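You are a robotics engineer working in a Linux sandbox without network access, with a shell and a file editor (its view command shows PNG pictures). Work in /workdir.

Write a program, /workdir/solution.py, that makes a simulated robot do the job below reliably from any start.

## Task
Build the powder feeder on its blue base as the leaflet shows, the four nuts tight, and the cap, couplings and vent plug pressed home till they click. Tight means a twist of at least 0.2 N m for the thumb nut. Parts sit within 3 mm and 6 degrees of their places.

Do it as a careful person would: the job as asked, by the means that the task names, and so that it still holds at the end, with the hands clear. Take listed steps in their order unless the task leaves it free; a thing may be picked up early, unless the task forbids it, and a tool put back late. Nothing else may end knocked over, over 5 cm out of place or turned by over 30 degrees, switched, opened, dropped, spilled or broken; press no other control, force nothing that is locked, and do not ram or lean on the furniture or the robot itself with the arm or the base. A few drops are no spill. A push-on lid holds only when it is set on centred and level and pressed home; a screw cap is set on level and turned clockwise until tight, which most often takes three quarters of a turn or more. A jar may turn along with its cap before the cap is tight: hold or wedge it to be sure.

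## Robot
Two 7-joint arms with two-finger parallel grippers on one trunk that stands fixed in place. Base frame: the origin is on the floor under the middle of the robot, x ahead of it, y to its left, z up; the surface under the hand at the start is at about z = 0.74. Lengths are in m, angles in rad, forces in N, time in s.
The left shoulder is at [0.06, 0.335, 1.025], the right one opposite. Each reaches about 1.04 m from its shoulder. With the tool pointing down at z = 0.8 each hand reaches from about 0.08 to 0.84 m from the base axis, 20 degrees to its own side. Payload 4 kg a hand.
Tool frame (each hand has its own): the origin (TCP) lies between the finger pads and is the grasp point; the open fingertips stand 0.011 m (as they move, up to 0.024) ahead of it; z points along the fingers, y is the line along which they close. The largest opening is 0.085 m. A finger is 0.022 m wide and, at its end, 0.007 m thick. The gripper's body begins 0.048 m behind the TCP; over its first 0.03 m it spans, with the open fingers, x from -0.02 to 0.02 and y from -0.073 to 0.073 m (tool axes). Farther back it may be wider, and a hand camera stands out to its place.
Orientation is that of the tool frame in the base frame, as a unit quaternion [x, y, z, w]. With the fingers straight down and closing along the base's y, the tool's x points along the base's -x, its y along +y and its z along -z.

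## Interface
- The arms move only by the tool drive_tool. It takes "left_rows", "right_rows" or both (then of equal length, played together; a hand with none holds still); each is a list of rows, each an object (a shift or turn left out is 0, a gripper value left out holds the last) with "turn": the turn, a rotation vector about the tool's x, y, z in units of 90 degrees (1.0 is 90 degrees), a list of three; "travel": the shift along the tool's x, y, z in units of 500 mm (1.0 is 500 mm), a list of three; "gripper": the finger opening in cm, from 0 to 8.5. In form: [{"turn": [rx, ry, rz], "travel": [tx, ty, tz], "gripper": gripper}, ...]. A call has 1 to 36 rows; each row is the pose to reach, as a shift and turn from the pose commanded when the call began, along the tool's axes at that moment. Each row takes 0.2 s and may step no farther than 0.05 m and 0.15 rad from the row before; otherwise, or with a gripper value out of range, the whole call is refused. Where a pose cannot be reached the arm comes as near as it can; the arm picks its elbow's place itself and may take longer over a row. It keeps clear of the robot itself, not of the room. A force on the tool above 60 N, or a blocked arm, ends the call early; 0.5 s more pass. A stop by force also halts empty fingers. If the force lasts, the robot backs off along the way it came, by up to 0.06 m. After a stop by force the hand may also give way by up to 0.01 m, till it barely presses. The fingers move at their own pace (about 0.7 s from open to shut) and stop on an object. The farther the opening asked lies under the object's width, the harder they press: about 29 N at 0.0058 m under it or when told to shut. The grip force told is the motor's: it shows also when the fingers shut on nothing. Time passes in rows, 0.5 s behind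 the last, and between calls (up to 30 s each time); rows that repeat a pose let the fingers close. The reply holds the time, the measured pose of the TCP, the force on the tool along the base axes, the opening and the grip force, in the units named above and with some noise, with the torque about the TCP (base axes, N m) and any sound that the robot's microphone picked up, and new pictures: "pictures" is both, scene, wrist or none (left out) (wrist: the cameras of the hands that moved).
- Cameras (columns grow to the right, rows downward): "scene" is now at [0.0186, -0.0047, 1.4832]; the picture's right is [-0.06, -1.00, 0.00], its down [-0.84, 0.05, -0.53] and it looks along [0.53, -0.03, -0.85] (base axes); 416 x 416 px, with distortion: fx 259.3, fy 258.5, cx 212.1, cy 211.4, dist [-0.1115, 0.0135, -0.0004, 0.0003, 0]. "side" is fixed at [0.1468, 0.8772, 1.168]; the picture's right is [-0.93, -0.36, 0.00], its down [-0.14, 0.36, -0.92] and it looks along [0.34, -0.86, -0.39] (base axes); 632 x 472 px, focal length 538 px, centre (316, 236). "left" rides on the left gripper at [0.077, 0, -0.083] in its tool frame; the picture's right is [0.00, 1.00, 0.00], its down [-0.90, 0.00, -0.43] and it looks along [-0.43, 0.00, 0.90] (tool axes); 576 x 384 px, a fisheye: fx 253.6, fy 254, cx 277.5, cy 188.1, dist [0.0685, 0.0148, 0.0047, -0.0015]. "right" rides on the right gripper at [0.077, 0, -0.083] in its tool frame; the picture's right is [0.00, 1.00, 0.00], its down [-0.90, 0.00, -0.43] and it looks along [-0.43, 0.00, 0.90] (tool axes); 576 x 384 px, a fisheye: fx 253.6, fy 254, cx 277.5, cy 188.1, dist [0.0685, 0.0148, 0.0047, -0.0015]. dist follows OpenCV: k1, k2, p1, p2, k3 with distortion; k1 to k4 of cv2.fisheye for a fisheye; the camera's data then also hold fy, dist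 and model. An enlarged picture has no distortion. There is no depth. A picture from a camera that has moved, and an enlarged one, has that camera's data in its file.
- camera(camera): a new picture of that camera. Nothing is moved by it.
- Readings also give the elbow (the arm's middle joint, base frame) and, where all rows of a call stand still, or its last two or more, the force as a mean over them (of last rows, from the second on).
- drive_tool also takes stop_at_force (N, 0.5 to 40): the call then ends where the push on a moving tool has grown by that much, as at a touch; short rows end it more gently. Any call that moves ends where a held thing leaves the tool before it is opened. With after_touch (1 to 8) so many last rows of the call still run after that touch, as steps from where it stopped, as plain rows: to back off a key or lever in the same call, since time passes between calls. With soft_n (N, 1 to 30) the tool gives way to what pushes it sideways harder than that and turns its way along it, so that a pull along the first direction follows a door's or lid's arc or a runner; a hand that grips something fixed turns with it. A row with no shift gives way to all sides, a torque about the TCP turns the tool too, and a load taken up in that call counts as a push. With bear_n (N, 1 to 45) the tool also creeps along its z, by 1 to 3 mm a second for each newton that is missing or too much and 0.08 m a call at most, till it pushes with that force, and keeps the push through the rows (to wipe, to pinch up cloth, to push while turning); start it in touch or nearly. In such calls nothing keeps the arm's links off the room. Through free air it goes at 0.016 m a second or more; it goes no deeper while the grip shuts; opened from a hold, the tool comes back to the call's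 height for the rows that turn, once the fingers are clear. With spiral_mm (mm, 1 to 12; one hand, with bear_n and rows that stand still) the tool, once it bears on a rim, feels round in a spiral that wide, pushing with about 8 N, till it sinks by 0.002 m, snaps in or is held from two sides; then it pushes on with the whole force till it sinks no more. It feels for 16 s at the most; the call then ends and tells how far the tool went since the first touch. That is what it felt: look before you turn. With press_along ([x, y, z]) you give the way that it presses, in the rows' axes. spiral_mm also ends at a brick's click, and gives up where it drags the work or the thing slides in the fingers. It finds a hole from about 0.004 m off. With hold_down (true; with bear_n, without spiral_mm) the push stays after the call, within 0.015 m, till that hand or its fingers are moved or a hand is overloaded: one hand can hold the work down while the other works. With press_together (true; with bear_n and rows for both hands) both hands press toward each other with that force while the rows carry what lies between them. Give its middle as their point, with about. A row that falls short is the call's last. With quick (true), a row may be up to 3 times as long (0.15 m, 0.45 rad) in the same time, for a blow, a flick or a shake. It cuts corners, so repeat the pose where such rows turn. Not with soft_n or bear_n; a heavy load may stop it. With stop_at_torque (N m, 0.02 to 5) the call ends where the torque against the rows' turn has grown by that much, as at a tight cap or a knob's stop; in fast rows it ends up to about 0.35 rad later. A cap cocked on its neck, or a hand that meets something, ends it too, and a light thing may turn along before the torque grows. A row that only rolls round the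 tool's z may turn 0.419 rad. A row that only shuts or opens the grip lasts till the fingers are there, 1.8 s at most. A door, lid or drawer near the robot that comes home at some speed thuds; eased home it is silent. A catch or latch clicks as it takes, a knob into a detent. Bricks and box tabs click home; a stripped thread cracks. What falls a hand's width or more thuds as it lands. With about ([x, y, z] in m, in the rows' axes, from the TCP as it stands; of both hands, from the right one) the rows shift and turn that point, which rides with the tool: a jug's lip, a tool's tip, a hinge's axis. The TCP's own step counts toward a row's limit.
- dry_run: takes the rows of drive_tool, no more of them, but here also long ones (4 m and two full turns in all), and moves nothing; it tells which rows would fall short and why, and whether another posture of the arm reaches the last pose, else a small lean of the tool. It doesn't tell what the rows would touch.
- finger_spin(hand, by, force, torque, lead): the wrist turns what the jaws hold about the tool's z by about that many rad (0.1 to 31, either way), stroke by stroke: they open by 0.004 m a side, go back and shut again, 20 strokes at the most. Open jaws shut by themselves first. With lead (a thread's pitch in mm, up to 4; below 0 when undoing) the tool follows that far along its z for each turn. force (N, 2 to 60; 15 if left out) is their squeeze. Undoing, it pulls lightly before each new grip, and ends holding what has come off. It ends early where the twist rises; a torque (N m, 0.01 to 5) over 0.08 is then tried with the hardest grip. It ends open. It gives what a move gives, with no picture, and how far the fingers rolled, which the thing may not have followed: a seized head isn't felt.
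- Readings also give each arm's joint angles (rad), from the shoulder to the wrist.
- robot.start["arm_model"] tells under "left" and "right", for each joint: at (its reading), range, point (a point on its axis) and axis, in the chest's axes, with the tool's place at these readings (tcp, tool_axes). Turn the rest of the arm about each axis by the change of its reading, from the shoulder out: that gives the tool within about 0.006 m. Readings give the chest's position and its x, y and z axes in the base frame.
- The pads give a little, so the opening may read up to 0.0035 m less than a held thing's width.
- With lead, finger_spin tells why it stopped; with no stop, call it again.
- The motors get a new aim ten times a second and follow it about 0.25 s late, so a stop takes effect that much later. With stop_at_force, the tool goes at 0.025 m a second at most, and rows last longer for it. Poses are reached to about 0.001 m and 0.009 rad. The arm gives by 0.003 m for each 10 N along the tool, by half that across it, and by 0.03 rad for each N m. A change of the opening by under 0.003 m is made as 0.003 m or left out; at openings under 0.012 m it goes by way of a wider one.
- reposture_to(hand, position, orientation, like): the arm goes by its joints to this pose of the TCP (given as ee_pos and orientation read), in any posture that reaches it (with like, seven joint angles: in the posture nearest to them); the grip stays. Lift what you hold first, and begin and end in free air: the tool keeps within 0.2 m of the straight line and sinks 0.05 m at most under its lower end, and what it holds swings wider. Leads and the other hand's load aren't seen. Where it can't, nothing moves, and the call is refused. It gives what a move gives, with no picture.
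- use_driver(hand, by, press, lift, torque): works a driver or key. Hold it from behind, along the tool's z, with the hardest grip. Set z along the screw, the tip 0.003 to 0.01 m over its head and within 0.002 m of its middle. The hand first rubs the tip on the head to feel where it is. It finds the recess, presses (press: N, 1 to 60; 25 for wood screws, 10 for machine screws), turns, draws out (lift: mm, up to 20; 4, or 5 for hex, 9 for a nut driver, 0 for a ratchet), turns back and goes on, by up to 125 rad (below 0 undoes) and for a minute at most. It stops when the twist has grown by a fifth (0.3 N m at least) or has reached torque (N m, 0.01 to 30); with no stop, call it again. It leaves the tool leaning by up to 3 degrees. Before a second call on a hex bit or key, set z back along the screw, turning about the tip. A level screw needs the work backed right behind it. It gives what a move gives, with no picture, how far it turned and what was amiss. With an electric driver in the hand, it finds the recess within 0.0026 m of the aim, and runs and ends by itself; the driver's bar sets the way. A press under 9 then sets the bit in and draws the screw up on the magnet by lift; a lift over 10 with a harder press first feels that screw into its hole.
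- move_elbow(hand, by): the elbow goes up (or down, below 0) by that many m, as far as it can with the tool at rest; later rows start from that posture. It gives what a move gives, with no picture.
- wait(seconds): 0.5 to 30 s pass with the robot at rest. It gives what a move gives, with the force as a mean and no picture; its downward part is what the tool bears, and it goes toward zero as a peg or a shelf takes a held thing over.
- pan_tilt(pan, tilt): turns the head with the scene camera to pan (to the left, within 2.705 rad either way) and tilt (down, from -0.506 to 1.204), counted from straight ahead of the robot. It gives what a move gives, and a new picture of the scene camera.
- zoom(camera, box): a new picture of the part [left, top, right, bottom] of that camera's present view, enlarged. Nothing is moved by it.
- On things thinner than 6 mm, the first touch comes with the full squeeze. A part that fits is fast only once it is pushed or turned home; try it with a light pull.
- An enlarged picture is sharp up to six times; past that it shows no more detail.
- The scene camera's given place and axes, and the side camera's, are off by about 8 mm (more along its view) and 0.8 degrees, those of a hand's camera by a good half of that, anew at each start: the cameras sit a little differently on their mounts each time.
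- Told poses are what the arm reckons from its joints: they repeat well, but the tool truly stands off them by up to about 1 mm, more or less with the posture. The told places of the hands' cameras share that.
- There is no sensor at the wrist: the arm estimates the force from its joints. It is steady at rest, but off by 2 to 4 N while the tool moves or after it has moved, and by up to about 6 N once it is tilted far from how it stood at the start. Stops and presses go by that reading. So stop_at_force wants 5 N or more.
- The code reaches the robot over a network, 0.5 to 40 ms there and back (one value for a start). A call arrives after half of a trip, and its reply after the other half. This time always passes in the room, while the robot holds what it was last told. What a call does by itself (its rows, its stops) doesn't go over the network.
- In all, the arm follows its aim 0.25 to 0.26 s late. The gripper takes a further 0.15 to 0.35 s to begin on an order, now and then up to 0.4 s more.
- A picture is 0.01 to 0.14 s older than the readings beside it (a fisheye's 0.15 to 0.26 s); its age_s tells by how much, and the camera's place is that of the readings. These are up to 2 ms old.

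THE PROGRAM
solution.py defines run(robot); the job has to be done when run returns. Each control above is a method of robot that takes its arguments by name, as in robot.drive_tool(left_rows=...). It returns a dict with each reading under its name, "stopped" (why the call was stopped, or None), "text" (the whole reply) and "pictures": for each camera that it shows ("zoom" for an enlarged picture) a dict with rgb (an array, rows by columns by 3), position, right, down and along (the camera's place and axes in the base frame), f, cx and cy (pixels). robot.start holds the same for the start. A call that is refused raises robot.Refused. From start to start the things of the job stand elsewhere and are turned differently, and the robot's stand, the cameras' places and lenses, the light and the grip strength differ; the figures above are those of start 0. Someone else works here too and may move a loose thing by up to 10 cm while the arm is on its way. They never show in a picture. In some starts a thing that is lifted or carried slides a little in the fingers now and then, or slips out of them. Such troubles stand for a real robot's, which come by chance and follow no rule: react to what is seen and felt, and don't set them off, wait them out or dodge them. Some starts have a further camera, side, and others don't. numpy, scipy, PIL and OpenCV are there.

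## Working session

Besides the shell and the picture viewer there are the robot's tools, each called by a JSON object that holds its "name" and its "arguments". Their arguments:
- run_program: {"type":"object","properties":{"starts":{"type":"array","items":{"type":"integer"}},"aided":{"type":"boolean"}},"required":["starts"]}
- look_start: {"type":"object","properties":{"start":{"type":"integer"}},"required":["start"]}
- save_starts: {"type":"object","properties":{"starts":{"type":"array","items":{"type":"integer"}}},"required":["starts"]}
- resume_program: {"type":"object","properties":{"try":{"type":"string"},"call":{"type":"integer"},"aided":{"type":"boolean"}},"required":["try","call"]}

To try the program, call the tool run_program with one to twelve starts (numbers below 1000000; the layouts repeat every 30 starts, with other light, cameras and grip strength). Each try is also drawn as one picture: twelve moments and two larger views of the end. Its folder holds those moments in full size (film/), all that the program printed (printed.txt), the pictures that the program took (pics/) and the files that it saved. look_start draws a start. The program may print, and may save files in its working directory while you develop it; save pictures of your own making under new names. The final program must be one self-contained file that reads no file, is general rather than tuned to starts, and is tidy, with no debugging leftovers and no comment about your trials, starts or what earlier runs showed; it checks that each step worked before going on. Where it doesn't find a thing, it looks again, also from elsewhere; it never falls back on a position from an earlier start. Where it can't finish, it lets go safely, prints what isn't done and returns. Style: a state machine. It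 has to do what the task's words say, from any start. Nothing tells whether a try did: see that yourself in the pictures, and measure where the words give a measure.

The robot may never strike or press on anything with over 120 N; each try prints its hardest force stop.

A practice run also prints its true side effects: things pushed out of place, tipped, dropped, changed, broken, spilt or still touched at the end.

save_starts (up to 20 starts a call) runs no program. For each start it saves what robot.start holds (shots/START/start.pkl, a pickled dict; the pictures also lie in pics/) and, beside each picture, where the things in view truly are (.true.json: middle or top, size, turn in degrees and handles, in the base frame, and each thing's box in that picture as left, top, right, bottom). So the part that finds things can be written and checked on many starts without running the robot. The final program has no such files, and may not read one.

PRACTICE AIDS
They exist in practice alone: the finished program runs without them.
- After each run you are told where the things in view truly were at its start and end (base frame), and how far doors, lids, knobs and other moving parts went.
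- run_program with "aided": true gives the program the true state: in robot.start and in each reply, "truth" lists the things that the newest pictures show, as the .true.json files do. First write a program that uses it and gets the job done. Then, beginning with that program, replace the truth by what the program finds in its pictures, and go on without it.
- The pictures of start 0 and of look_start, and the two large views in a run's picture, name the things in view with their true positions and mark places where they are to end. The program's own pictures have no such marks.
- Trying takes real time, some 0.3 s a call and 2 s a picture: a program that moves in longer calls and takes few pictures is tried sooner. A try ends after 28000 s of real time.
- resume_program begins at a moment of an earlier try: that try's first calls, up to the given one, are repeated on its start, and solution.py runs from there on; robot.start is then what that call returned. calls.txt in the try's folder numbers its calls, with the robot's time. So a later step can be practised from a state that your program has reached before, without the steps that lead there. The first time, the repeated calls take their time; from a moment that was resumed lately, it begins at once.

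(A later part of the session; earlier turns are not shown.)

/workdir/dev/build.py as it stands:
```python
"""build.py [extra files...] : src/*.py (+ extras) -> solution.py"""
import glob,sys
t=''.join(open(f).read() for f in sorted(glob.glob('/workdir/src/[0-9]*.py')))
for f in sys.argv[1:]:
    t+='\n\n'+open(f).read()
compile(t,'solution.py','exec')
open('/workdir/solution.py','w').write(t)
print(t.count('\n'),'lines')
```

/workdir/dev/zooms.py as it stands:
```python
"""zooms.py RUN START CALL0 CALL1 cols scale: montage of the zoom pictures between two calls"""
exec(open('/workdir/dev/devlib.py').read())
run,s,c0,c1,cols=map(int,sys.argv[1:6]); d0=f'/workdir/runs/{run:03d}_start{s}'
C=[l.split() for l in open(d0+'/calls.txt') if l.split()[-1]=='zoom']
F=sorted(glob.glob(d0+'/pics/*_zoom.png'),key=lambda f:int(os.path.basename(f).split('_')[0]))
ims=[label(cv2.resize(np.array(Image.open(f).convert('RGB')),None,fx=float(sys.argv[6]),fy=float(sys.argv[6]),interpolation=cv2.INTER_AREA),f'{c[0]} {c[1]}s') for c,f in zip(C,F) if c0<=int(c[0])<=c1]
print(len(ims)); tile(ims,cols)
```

```bash
cd /workdir; for s in 100 103 107 110; do echo == $s; awk '/ INSERT vent/{buf=""} {buf=buf"\n"$0} END{print buf}' runs/026_start$s/log.txt | grep -v "locate\|inlet" | cut -c1-200 | head -24; done; grep -A6 " PRESS " runs/021_start27/log.txt | cut -c1-210 | head -40
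```

```text
== 100

353 424s INSERT vent plug cpu 53 swivel -1 -8
354 425s   drive r n3 {'stop_at_force': 10.0} [ 639.3   58.5 1004.2] F [-1.1  0.6  2.4] w17.9 g33 j [ 0.7  0.9  0.2  0.6 -0.2  1.5 -0. ] 
355 426s   drive r n1 {'stop_at_force': 10.0} [ 640.7   58.8 1001.9] F [-0.8  1.2  1.6] w17.9 g33 j [ 0.6  0.9  0.2  0.6 -0.2  1.5 -0. ] 
356 427s   drive r n1 {'stop_at_force': 10.0} [639.8  57.6 999.9] F [-0.1  1.3  0.7] w17.9 g33 j [ 0.7  0.9  0.2  0.6 -0.2  1.5 -0. ] 
357 428s   drive r n4 {'stop_at_force': 10.0} [640.   57.5 994.5] F [-1.8  0.   8.1] w17.9 g33 j [ 0.7  0.9  0.2  0.7 -0.1  1.4 -0. ] 
357 428s  sink left 5.8 xy [ 0.1  -0.65] rot [-0.    0.39 -0.  ]
357 428s PRESS vent plug cpu 53 swivel -1 -8
358 431s   drive r n12 {'bear_n': 22, 'press_along': [-0.181, -0.0, 0.984]} [640.8  58.7 987.6] F [-2.8 -1.7 21.7] w17.9 g33 j [ 0.7  0.9  0.2  0.7 -0.1  1.4 -0. ] heard: snap
358 431s CENTRE vent plug cpu 53 swivel -1 -7
362 433s   drive r n1 {'stop_at_force': 10.0} [639.9  57.7 987.4] F [-0.9 -1.  21. ] w17.9 g33 j [ 0.7  0.9  0.2  0.7 -0.1  1.4 -0. ] 
366 435s   drive r n1 {'stop_at_force': 10.0} [639.9  57.8 987.4] F [-0.7 -0.9 21.2] w17.9 g33 j [ 0.7  0.9  0.2  0.7 -0.1  1.4 -0. ] 
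370 437s   drive r n1 {'stop_at_force': 10.0} [639.8  57.7 987.4] F [ 0.6  0.1 20.9] w17.9 g32 j [ 0.7  0.9  0.2  0.7 -0.1  1.4 -0. ] 
373 438s RELEASE vent plug cpu 54 swivel -1 -8
374 440s   drive r n1  [640.4  57.8 987.2] F [-0.7  0.5  1.5] w32.3 g0 j [ 0.7  0.9  0.2  0.7 -0.1  1.4 -0. ] 
375 441s   drive r n3  [638.6  57.  997.8] F [-0.9 -0.3  1.3] w32.3 g0 j [ 0.7  0.9  0.2  0.7 -0.1  1.4 -0. ] 
375 441s VERIFY vent plug cpu 54 swivel -1 -7
377 442s  verify vent plug sup 0.96 [642.72  59.62 950.36] z-axis[-0.4  -0.05] yaw -151.8 eye 160 pts 247
377 442s CHOOSE  cpu 54 swivel -1 -7
377 442s FINISH  cpu 54 swivel -1 -7
378 444s   drive l n1  [ 420.1  600.9 1030.3] F [-0.7 -1.3  1.2] w66.9 g0 j [-0.6  0.4  0.1  1.5 -0.   1.3  0.1] 
379 449s   drive r n22  [ 419.  -599.4 1032.6] F [-0.3  1.2  0.7] w32.3 g0 j [-0.2  0.4  0.6  1.5 -0.2  1.3  0.3] 
379 449s END cpu 54 rss 276
== 103

346 462s INSERT vent plug cpu 80 swivel -7 1
347 464s   drive r n3 {'stop_at_force': 10.0} [ 528.6  -21.3 1002.4] F [-0.2 -1.1  0.5] w18.1 g34 j [ 0.6  0.6  0.   1.1 -0.   1.4  0.1] 
348 465s   drive r n1 {'stop_at_force': 10.0} [ 528.5  -21.3 1000.1] F [-1.  -1.9  0.3] w18.1 g34 j [ 0.6  0.6  0.   1.1 -0.   1.4  0.1] 
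349 465s   drive r n1 {'stop_at_force': 10.0} [529.1 -21.4 997.1] F [-0.8 -1.  -0.5] w18.1 g33 j [ 0.6  0.6  0.   1.1 -0.   1.4  0.1] 
350 467s   drive r n4 {'stop_at_force': 10.0} [529.2 -21.2 991.9] F [-0.2 -2.9  0.1] w18.1 g34 j [ 0.6  0.6  0.   1.1 -0.   1.4  0.1] stopped in row 4 (right hand): the force on the tool changed by as
350 467s  sink left 4.9 xy [ 0.19 -0.18] rot [-0.01  0.19 -0.08]
350 467s PRESS vent plug cpu 80 swivel -7 1
351 470s   drive r n12 {'bear_n': 22, 'press_along': [-0.004, -0.001, 1.0]} [529.8 -20.4 985.9] F [-3.3 -2.6 22.5] w17.6 g33 j [ 0.6  0.6  0.   1.1 -0.   1.3  0.1] heard: snap
351 470s CENTRE vent plug cpu 80 swivel -7 1
355 472s   drive r n1 {'stop_at_force': 10.0} [529.1 -20.8 985.9] F [-0.3 -0.4 22. ] w17.6 g34 j [ 0.6  0.6  0.   1.2 -0.   1.3  0.1] 
359 474s   drive r n1 {'stop_at_force': 10.0} [528.6 -21.  985.9] F [ 3.6  1.8 21.1] w17.6 g33 j [ 0.6  0.6  0.   1.2 -0.   1.3  0.1] 
363 476s   drive r n1 {'stop_at_force': 10.0} [526.6 -21.6 985.9] F [ 5.3  1.5 20.5] w17.6 g34 j [ 0.6  0.6  0.   1.2 -0.   1.3  0.1] 
364 477s    truth powder sieve [526. -22. 938. -62.   1.]
366 477s RELEASE vent plug cpu 82 swivel -7 1
367 479s    truth hopper lid [526. -22. 949. -21.   0.]
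367 479s   drive r n1  [526.1 -21.8 985.8] F [ 0.1 -1.6  0.2] w32.3 g0 j [ 0.6  0.6  0.   1.2 -0.   1.3  0.1] 
368 480s   drive r n3  [ 522.   -23.3 1000.2] F [-1.1  0.9 -1.1] w32.3 g0 j [ 0.6  0.6  0.   1.1 -0.   1.4  0.1] 
368 480s VERIFY vent plug cpu 82 swivel -7 1
370 481s  verify vent plug sup 0.92 [526.73 -21.5  951.06] z-axis[-0.93 -0.78] yaw 38.3 eye 151 pts 325
370 481s CHOOSE  cpu 82 swivel -7 1
370 481s FINISH  cpu 82 swivel -7 1
371 482s   drive l n1  [ 419.6  600.  1029.6] F [ 0.3 -0.5  0.6] w63.6 g0 j [-0.4  0.4  0.3  1.5 -0.1  1.3  0.2] 
372 487s   drive r n19  [ 419.1 -600.2 1031.3] F [-1.  -0.7  0.7] w32.3 g0 j [-0.3  0.4  0.5  1.5 -0.2  1.3  0.3] 
== 107

345 452s INSERT vent plug cpu 62 swivel 4 -7
346 453s   drive l n3 {'stop_at_force': 10.0} [ 649.   100.1 1003.9] F [2.5 0.  2.4] w17.9 g38 j [ 0.3  0.6 -0.1  1.2 -0.   1.   0.2] 
347 454s   drive l n2 {'stop_at_force': 10.0} [ 649.1   99.7 1000.2] F [2.  0.6 1.7] w17.9 g37 j [ 0.3  0.6 -0.1  1.2 -0.   1.   0.2] 
348 455s   drive l n1 {'stop_at_force': 10.0} [648.7 101.1 998.8] F [ 2.2 -0.5  1.6] w17.9 g38 j [ 0.3  0.6 -0.1  1.2 -0.   1.   0.3] 
349 456s   drive l n4 {'stop_at_force': 10.0} [648.6 100.2 993.8] F [-0.1  1.1  8.3] w17.9 g38 j [ 0.3  0.6 -0.1  1.3 -0.   1.   0.3] 
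349 456s  sink left 6.1 xy [-0.08 -0.18] rot [-0.08  0.26 -0.11]
349 456s PRESS vent plug cpu 62 swivel 4 -7
350 459s   drive l n12 {'bear_n': 22, 'press_along': [-0.315, 0.002, 0.949]} [649.1 100.1 987.1] F [-1.8  3.3 22.4] w17.9 g38 j [ 0.3  0.6 -0.1  1.3 -0.   0.9  0.3] heard: snap
350 459s CENTRE vent plug cpu 62 swivel 4 -7
354 461s   drive l n1 {'stop_at_force': 10.0} [648.7 100.4 987. ] F [ 0.3  2.2 21. ] w17.9 g38 j [ 0.3  0.6 -0.1  1.3 -0.   0.9  0.3] 
358 463s   drive l n1 {'stop_at_force': 10.0} [648.7 100.3 987. ] F [ 1.7  1.3 19.7] w17.9 g37 j [ 0.3  0.6 -0.1  1.3 -0.   0.9  0.3] 
362 465s   drive l n1 {'stop_at_force': 10.0} [648.7 100.3 987.3] F [ 3.6  1.1 19.2] w17.9 g38 j [ 0.3  0.6 -0.1  1.3 -0.   0.9  0.3] 
365 466s RELEASE vent plug cpu 64 swivel 4 -7
366 469s   drive l n1  [649.2 100.8 987.3] F [ 1.1 -0.4  0.1] w32.4 g0 j [ 0.3  0.6 -0.1  1.3 -0.   0.9  0.3] 
367 470s   drive l n3  [ 645.7  100.7 1000.5] F [ 1.5  0.1 -1. ] w32.4 g0 j [ 0.3  0.6 -0.1  1.3 -0.   1.   0.2] 
367 470s VERIFY vent plug cpu 64 swivel 4 -7
369 471s  verify vent plug sup 0.98 [652.68  97.95 950.73] z-axis[-0.84 -0.13] yaw 146.1 eye 154 pts 315
369 471s CHOOSE  cpu 64 swivel 4 -7
369 471s FINISH  cpu 64 swivel 4 -7
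370 476s   drive l n18  [ 422.7  600.1 1029.1] F [ 2.4 -0.4 -0.3] w32.4 g0 j [-0.4  0.4  0.3  1.5 -0.1  1.3  0.2] 
371 476s   drive r n1  [ 419.9 -599.9 1030.4] F [ 0.4  0.5 -0.4] w66.4 g0 j [-0.4  0.4  0.3  1.5 -0.1  1.3  0.2] 
371 476s END cpu 64 rss 279
== 110

335 445s INSERT vent plug cpu 94 swivel 8 38
336 446s   drive l n3 {'stop_at_force': 10.0} [ 490.8  150.8 1002.9] F [-1.6 -1.9  0. ] w18.0 g37 j [ 0.1  0.3 -0.4  1.6  0.1  1.   0.2] 
337 447s   drive l n1 {'stop_at_force': 10.0} [ 490.8  150.8 1000.8] F [ 0.5 -1.7  0.3] w18.0 g37 j [ 0.1  0.3 -0.4  1.6  0.1  1.   0.2] 
338 448s   drive l n2 {'stop_at_force': 10.0} [490.7 150.8 997. ] F [ 0.  -1.5  1.4] w18.0 g37 j [ 0.1  0.3 -0.4  1.7  0.1  1.   0.2] 
339 449s   drive l n4 {'stop_at_force': 10.0} [490.5 150.4 992.3] F [-1.6 -0.1  8.1] w18.0 g37 j [ 0.1  0.3 -0.3  1.7  0.1  1.   0.2] 
339 449s  sink left 5.1 xy [-0.31 -0.22] rot [ 0.11  0.33 -0.19]
339 449s PRESS vent plug cpu 94 swivel 8 38
340 452s   drive l n12 {'bear_n': 22, 'press_along': [-0.172, 0.002, 0.985]} [491.4 149.8 987. ] F [-3.5  2.2 23.3] w18.0 g36 j [ 0.1  0.3 -0.3  1.7  0.1  1.   0.2] heard: snap
340 452s CENTRE vent plug cpu 94 swivel 8 38
344 454s   drive l n1 {'stop_at_force': 10.0} [490.8 150.3 986.8] F [-0.3 -2.  19.6] w18.0 g37 j [ 0.1  0.3 -0.4  1.7  0.1  1.   0.2] 
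348 456s   drive l n1 {'stop_at_force': 10.0} [490.7 150.6 986.7] F [ 0.7 -4.  19.2] w18.0 g37 j [ 0.1  0.3 -0.4  1.7  0.1  0.9  0.2] 
352 458s   drive l n1 {'stop_at_force': 10.0} [490.7 151.3 987.2] F [ 1.3 -4.5 20.1] w18.0 g37 j [ 0.1  0.3 -0.4  1.7  0.1  0.9  0.2] 
355 459s RELEASE vent plug cpu 95 swivel 8 38
356 461s   drive l n1  [490.6 151.8 987.3] F [ 0.1 -2.7 -0.8] w32.4 g0 j [ 0.1  0.3 -0.4  1.7  0.1  0.9  0.2] 
357 462s   drive l n3  [ 487.6  154.9 1002.7] F [ 0.3 -0.9 -2.6] w32.4 g0 j [ 0.1  0.3 -0.4  1.7  0.1  1.   0.2] 
357 462s VERIFY vent plug cpu 95 swivel 8 38
359 464s  verify vent plug sup 0.96 [493.61 149.64 949.79] z-axis[-0.97  0.13] yaw 142.0 eye 152 pts 313
359 464s CHOOSE  cpu 95 swivel 8 38
359 464s FINISH  cpu 95 swivel 8 38
360 468s   drive l n15  [ 419.3  599.5 1030. ] F [-0.3 -1.3 -1.4] w32.4 g0 j [-0.5  0.3  0.1  1.5 -0.1  1.3  0.2] 
361 469s   drive r n1  [ 420.3 -598.6 1030.3] F [0.6 1.1 1.1] w72.0 g0 j [-1.3  0.6 -1.1  1.5  0.5  1.4 -0.4] 
361 469s END cpu 95 rss 274
173 216s PRESS cap cpu 48 swivel -2 17
174 219s   drive r n12 {'bear_n': 22, 'press_along': [0.002, 0.004, 1.0]} [509.3  71.6 830.2] F [-5.3 -3.1 21.4] w17.6 g36 j [ 0.6  0.9 -0.3  1.2  0.3  1.1  0.2] heard: snap
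174 219s RELEASE cap cpu 48 swivel -2 17
175 221s   drive r n1  [509.4  71.6 830.1] F [-0.4  1.5  2.7] w31.6 g0 j [ 0.6  0.9 -0.3  1.2  0.3  1.1  0.2] 
176 222s   drive r n3  [509.5  71.1 848.4] F [ 1.  -0.1 -0.8] w32.1 g0 j [ 0.6  0.9 -0.4  1.2  0.3  1.1  0.2] 
176 222s VERIFY cap cpu 48 swivel -2 17
178 223s  verify cap sup 0.94 [509.36  71.49 804.42] z-axis[-0.05 -0.35] yaw 64.8 eye 159 pts 330
--
624 1528s PRESS yellow coupling cpu 98 swivel 8 -23
625 1531s   drive l n12 {'bear_n': 22, 'press_along': [-0.008, -0.001, 1.0]} [488.5 113.8 858.2] F [-3.   3.8 21.3] w16.0 g36 j [ 0.3  0.6 -0.2  1.7  0.2  0.9 -0.9] heard: snap
625 1531s RELEASE yellow coupling cpu 98 swivel 8 -23
626 1533s   drive l n1  [488.5 113.9 858.3] F [ 2.7  0.2 -0.7] w26.5 g0 j [ 0.3  0.6 -0.2  1.7  0.2  0.9 -0.9] 
627 1534s   drive l n4  [488.5 114.1 882.7] F [ 0.4  1.  -1.9] w26.5 g0 j [ 0.3  0.6 -0.2  1.6  0.1  0.9 -0.9] 
627 1534s VERIFY yellow coupling cpu 98 swivel 8 -23
629 1535s  verify yellow coupling sup 0.95 [488.85 113.84 823.1 ] z-axis[0.19 0.2 ] yaw -160.3 eye 152 pts 415
--
681 1602s PRESS green coupling cpu 109 swivel 29 -23
682 1605s   drive l n12 {'bear_n': 22, 'press_along': [-0.008, 0.003, 1.0]} [522.5 117.  858. ] F [-3.7  3.8 21.6] w15.5 g36 j [ 0.   0.8 -0.7  1.5  0.6  1.  -0.7] heard: snap
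682 1605s RELEASE green coupling cpu 109 swivel 29 -23
683 1606s   drive l n1  [522.4 117.  858.1] F [ 1.2 -0.3  0.1] w26.5 g0 j [ 0.   0.8 -0.7  1.5  0.6  1.  -0.7] 
684 1608s   drive l n4  [522.3 117.  883. ] F [ 2.1  0.2 -0.8] w26.5 g0 j [ 0.   0.7 -0.7  1.5  0.5  1.1 -0.7] 
684 1608s VERIFY green coupling cpu 109 swivel 29 -23
686 1609s  verify green coupling sup 0.96 [522.59 116.95 823.11] z-axis[ 0.72 -0.04] yaw 169.7 eye 152 pts 414
--
880 1851s PRESS vent plug cpu 125 swivel 33 -5
881 1854s   drive r n12 {'bear_n': 22, 'press_along': [0.184, 0.005, 0.983]} [509.2  44.5 987.1] F [-2.3 -3.  22. ] w18.1 g36 j [0.8 0.8 0.2 0.9 0.1 1.5 1.2] heard: snap
881 1854s RELEASE vent plug cpu 125 swivel 33 -5
882 1855s   drive r n1  [509.1  44.4 987.2] F [ 1.  -0.1  3.8] w32.3 g0 j [0.8 0.8 0.2 0.9 0.1 1.5 1.2] 
883 1856s   drive r n3  [ 508.4   43.9 1003.9] F [ 0.9  0.1 -0.3] w32.3 g0 j [0.8 0.8 0.1 0.9 0.1 1.6 1.2] 
883 1856s VERIFY vent plug cpu 125 swivel 33 -5
885 1857s  verify vent plug sup 0.96 [509.85  40.99 949.9 ] z-axis[ 0.19 -0.13] yaw 109.9 eye 164 pts 243
```

```bash
cd /workdir; cat runs/025_start104/printed.txt; wc -l runs/025_start104/calls.txt; awk '{print $1,$2,$4}' runs/025_start104/calls.txt | sed -n '690,790p' | tr '\n' ';'
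```

```text
Setback in pick: the disc slipped out of the fingers
Setback in pick: the cover is not seen where it was
Setback in inspect: the cover is not where it was
Setback in align: the vent plug slipped out of the fingers
Setback in search: not found: vent plug
Setback in choose: there is no grip for the part
Setback in search: not found: vent plug
Setback in choose: there is no grip for the part
Setback in search: not found: vent plug
Setback in search: not found: vent plug
Setback in search: not found: vent plug
Not done: vent plug, funnel, stirrer, sight tube, sieve, lid
1843 runs/025_start104/calls.txt
690 1587.9 zoom;691 1589.1 drive_tool;692 1594.6 drive_tool;693 1596.2 drive_tool;694 1600.6 reposture_to;695 1602.6 drive_tool;696 1603.6 wait;697 1603.6 zoom;698 1603.6 zoom;699 1606.2 drive_tool;700 1607.2 wait;701 1607.2 zoom;702 1607.4 zoom;703 1607.5 zoom;704 1608.8 drive_tool;705 1609.7 drive_tool;706 1610.4 drive_tool;707 1611.5 drive_tool;708 1612.8 drive_tool;709 1614.2 drive_tool;710 1618.3 drive_tool;711 1619.3 wait;712 1619.3 zoom;713 1621.8 drive_tool;714 1622.8 wait;715 1622.9 zoom;716 1624.3 drive_tool;717 1626.5 drive_tool;718 1627.8 drive_tool;719 1628.8 wait;720 1628.8 zoom;721 1630.1 drive_tool;722 1634.3 drive_tool;723 1636.2 drive_tool;724 1639.2 reposture_to;725 1640.4 drive_tool;726 1641.4 wait;727 1641.4 zoom;728 1641.4 zoom;729 1644.2 drive_tool;730 1645.2 wait;731 1645.2 zoom;732 1645.4 zoom;733 1645.5 zoom;734 1646.9 drive_tool;735 1647.6 drive_tool;736 1648.3 drive_tool;737 1649.6 drive_tool;738 1652.5 drive_tool;739 1654.5 drive_tool;740 1655.8 drive_tool;741 1656.8 wait;742 1656.8 zoom;743 1664.5 drive_tool;744 1665.5 wait;745 1665.5 zoom;746 1667.2 drive_tool;747 1668.2 wait;748 1668.2 zoom;749 1669.7 drive_tool;750 1672.2 drive_tool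;751 1673.5 drive_tool;752 1674.5 wait;753 1674.5 zoom;754 1675.7 drive_tool;755 1680.4 drive_tool;756 1681.4 wait;757 1681.4 zoom;758 1681.4 zoom;759 1686.3 drive_tool;760 1687.3 wait;761 1687.3 zoom;762 1687.5 zoom;763 1687.5 zoom;764 1688.8 drive_tool;765 1689.8 drive_tool;766 1690.7 drive_tool;767 1691.8 drive_tool;768 1692.9 drive_tool;769 1694.2 drive_tool;770 1700.3 drive_tool;771 1701.3 wait;772 1701.3 zoom;773 1704.0 drive_tool;774 1705.0 wait;775 1705.1 zoom;776 1706.5 drive_tool;777 1708.7 drive_tool;778 1710.0 drive_tool;779 1711.0 wait;780 1711.0 zoom;781 1712.2 drive_tool;782 1716.4 drive_tool;783 1717.4 wait;784 1717.4 zoom;785 1717.4 zoom;786 1720.4 drive_tool;787 1721.4 wait;788 1721.4 zoom;789 1721.6 zoom;790 1721.7 zoom;
```

View /workdir/runs/025_start104/film.png

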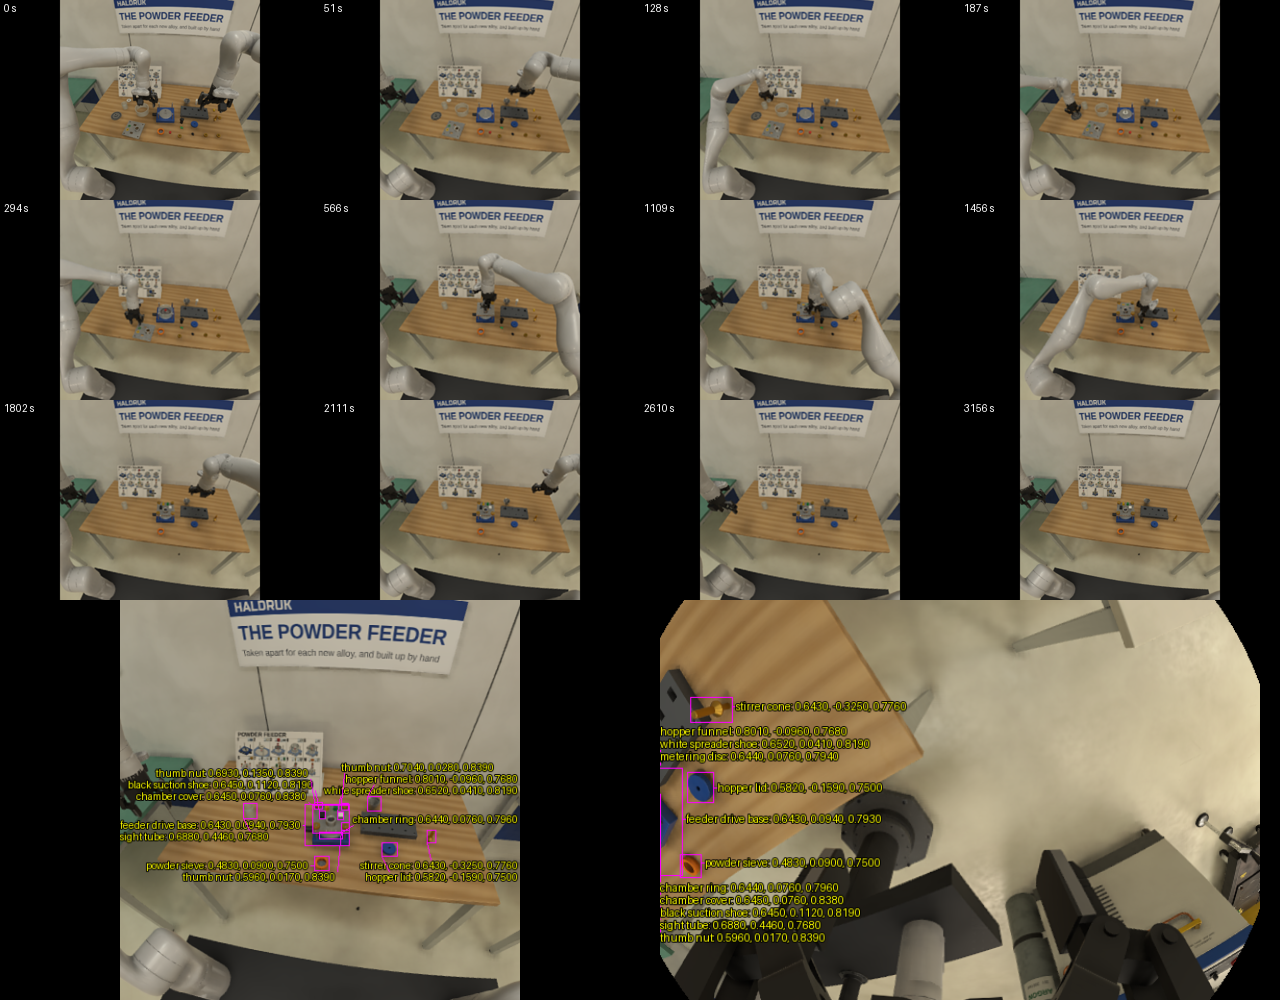

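```bash
cd /workdir; awk '{print $1,$2,$4}' runs/025_start104/calls.txt | sed -n '790,850p' | tr '\n' ';'; python dev/zooms.py 025 104 796 836 4 0.45; python - <<'EOF'
import json,glob
for f in sorted(glob.glob('/workdir/runs/025_start104/pics/*.json')):
    n=int(f.split('/')[-1].split('_')[0])
    if 796<=n<=836:
        d=json.load(open(f)); print(n, [round(1000*x) for x in d.get('position',[])])
EOF
```

```text
790 1721.7 zoom;791 1723.0 drive_tool;792 1723.8 drive_tool;793 1724.5 drive_tool;794 1725.8 drive_tool;795 1728.7 drive_tool;796 1730.7 drive_tool;797 1732.2 drive_tool;798 1733.2 wait;799 1733.2 zoom;800 1739.8 drive_tool;801 1743.9 drive_tool;802 1744.9 wait;803 1745.0 zoom;804 1747.4 drive_tool;805 1748.4 wait;806 1748.5 zoom;807 1749.9 drive_tool;808 1751.8 drive_tool;809 1753.1 drive_tool;810 1754.1 wait;811 1754.2 zoom;812 1755.3 drive_tool;813 1758.0 drive_tool;814 1760.0 drive_tool;815 1761.3 drive_tool;816 1762.4 drive_tool;817 1763.9 drive_tool;818 1764.9 wait;819 1764.9 zoom;820 1764.9 zoom;821 1765.0 zoom;822 1765.0 zoom;823 1773.1 drive_tool;824 1777.1 drive_tool;825 1778.1 wait;826 1778.1 zoom;827 1778.1 zoom;828 1778.1 zoom;829 1778.2 zoom;830 1787.2 drive_tool;831 1790.5 drive_tool;832 1791.5 wait;833 1791.5 zoom;834 1791.5 zoom;835 1791.5 zoom;836 1791.5 zoom;837 1796.4 drive_tool;838 1797.4 wait;839 1797.4 zoom;840 1797.4 zoom;841 1797.4 zoom;842 1797.5 zoom;843 1801.7 drive_tool;844 1802.7 wait;845 1802.7 zoom;846 1802.7 zoom;847 1802.7 zoom;848 1802.8 zoom;849 1811.2 drive_tool;850 1815.9 drive_tool;16
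798 [523, -130, 918]
801 [508, -172, 839]
806 [507, -171, 811]
810 [636, -29, 988]
811 [636, -29, 988]
814 [612, -193, 911]
815 [612, -193, 911]
816 [612, -193, 911]
825 [675, -93, 937]
828 [688, -200, 933]
834 [687, -199, 901]
```

View /tmp/m.png

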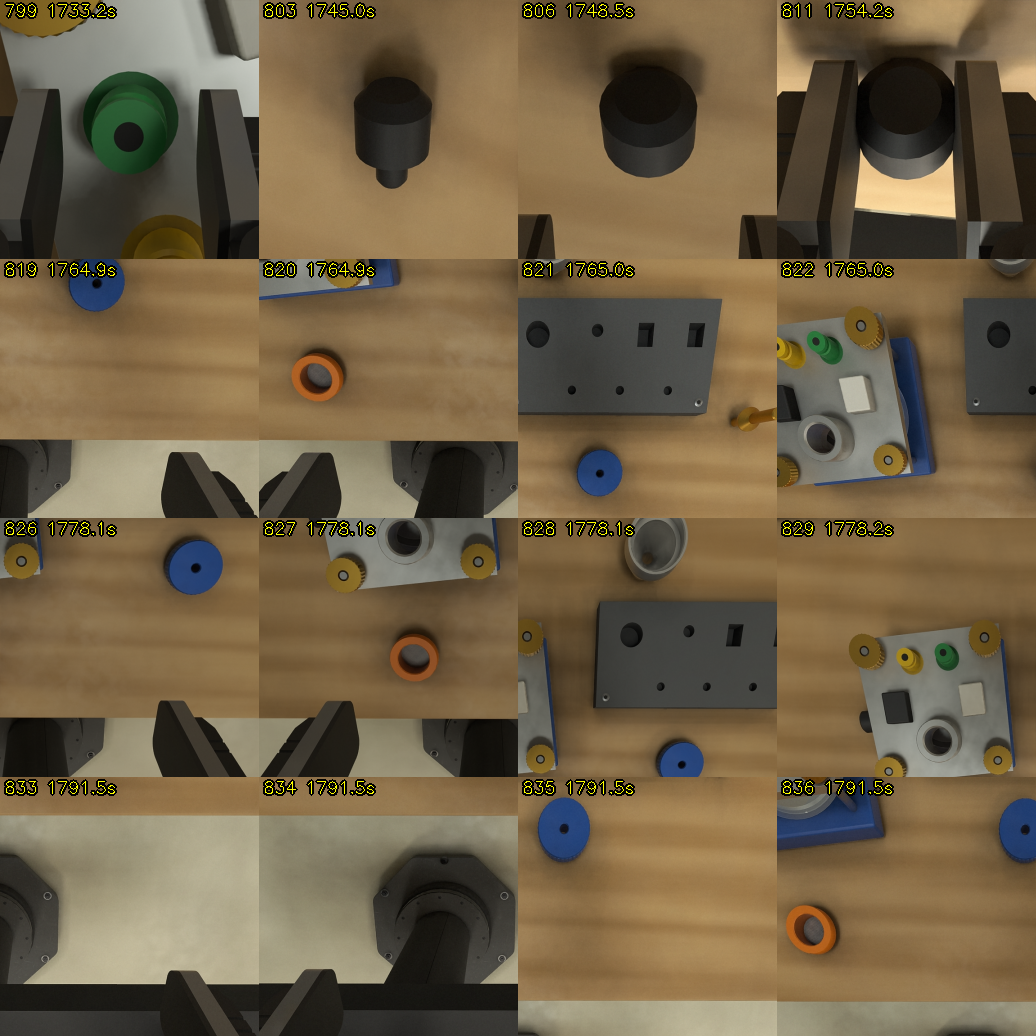

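```bash
cd /workdir; python dev/build.py; python dev/lint.py | grep -v "unused?"; grep -c "Spy\|log(" solution.py; rm -rf /tmp/src_027; cp -r src /tmp/src_027; df -h /workdir | tail -1
```

```text
2699 lines
unused local edges {'eye'}
2
/dev/vda        252G   16G   66G  20% /
```

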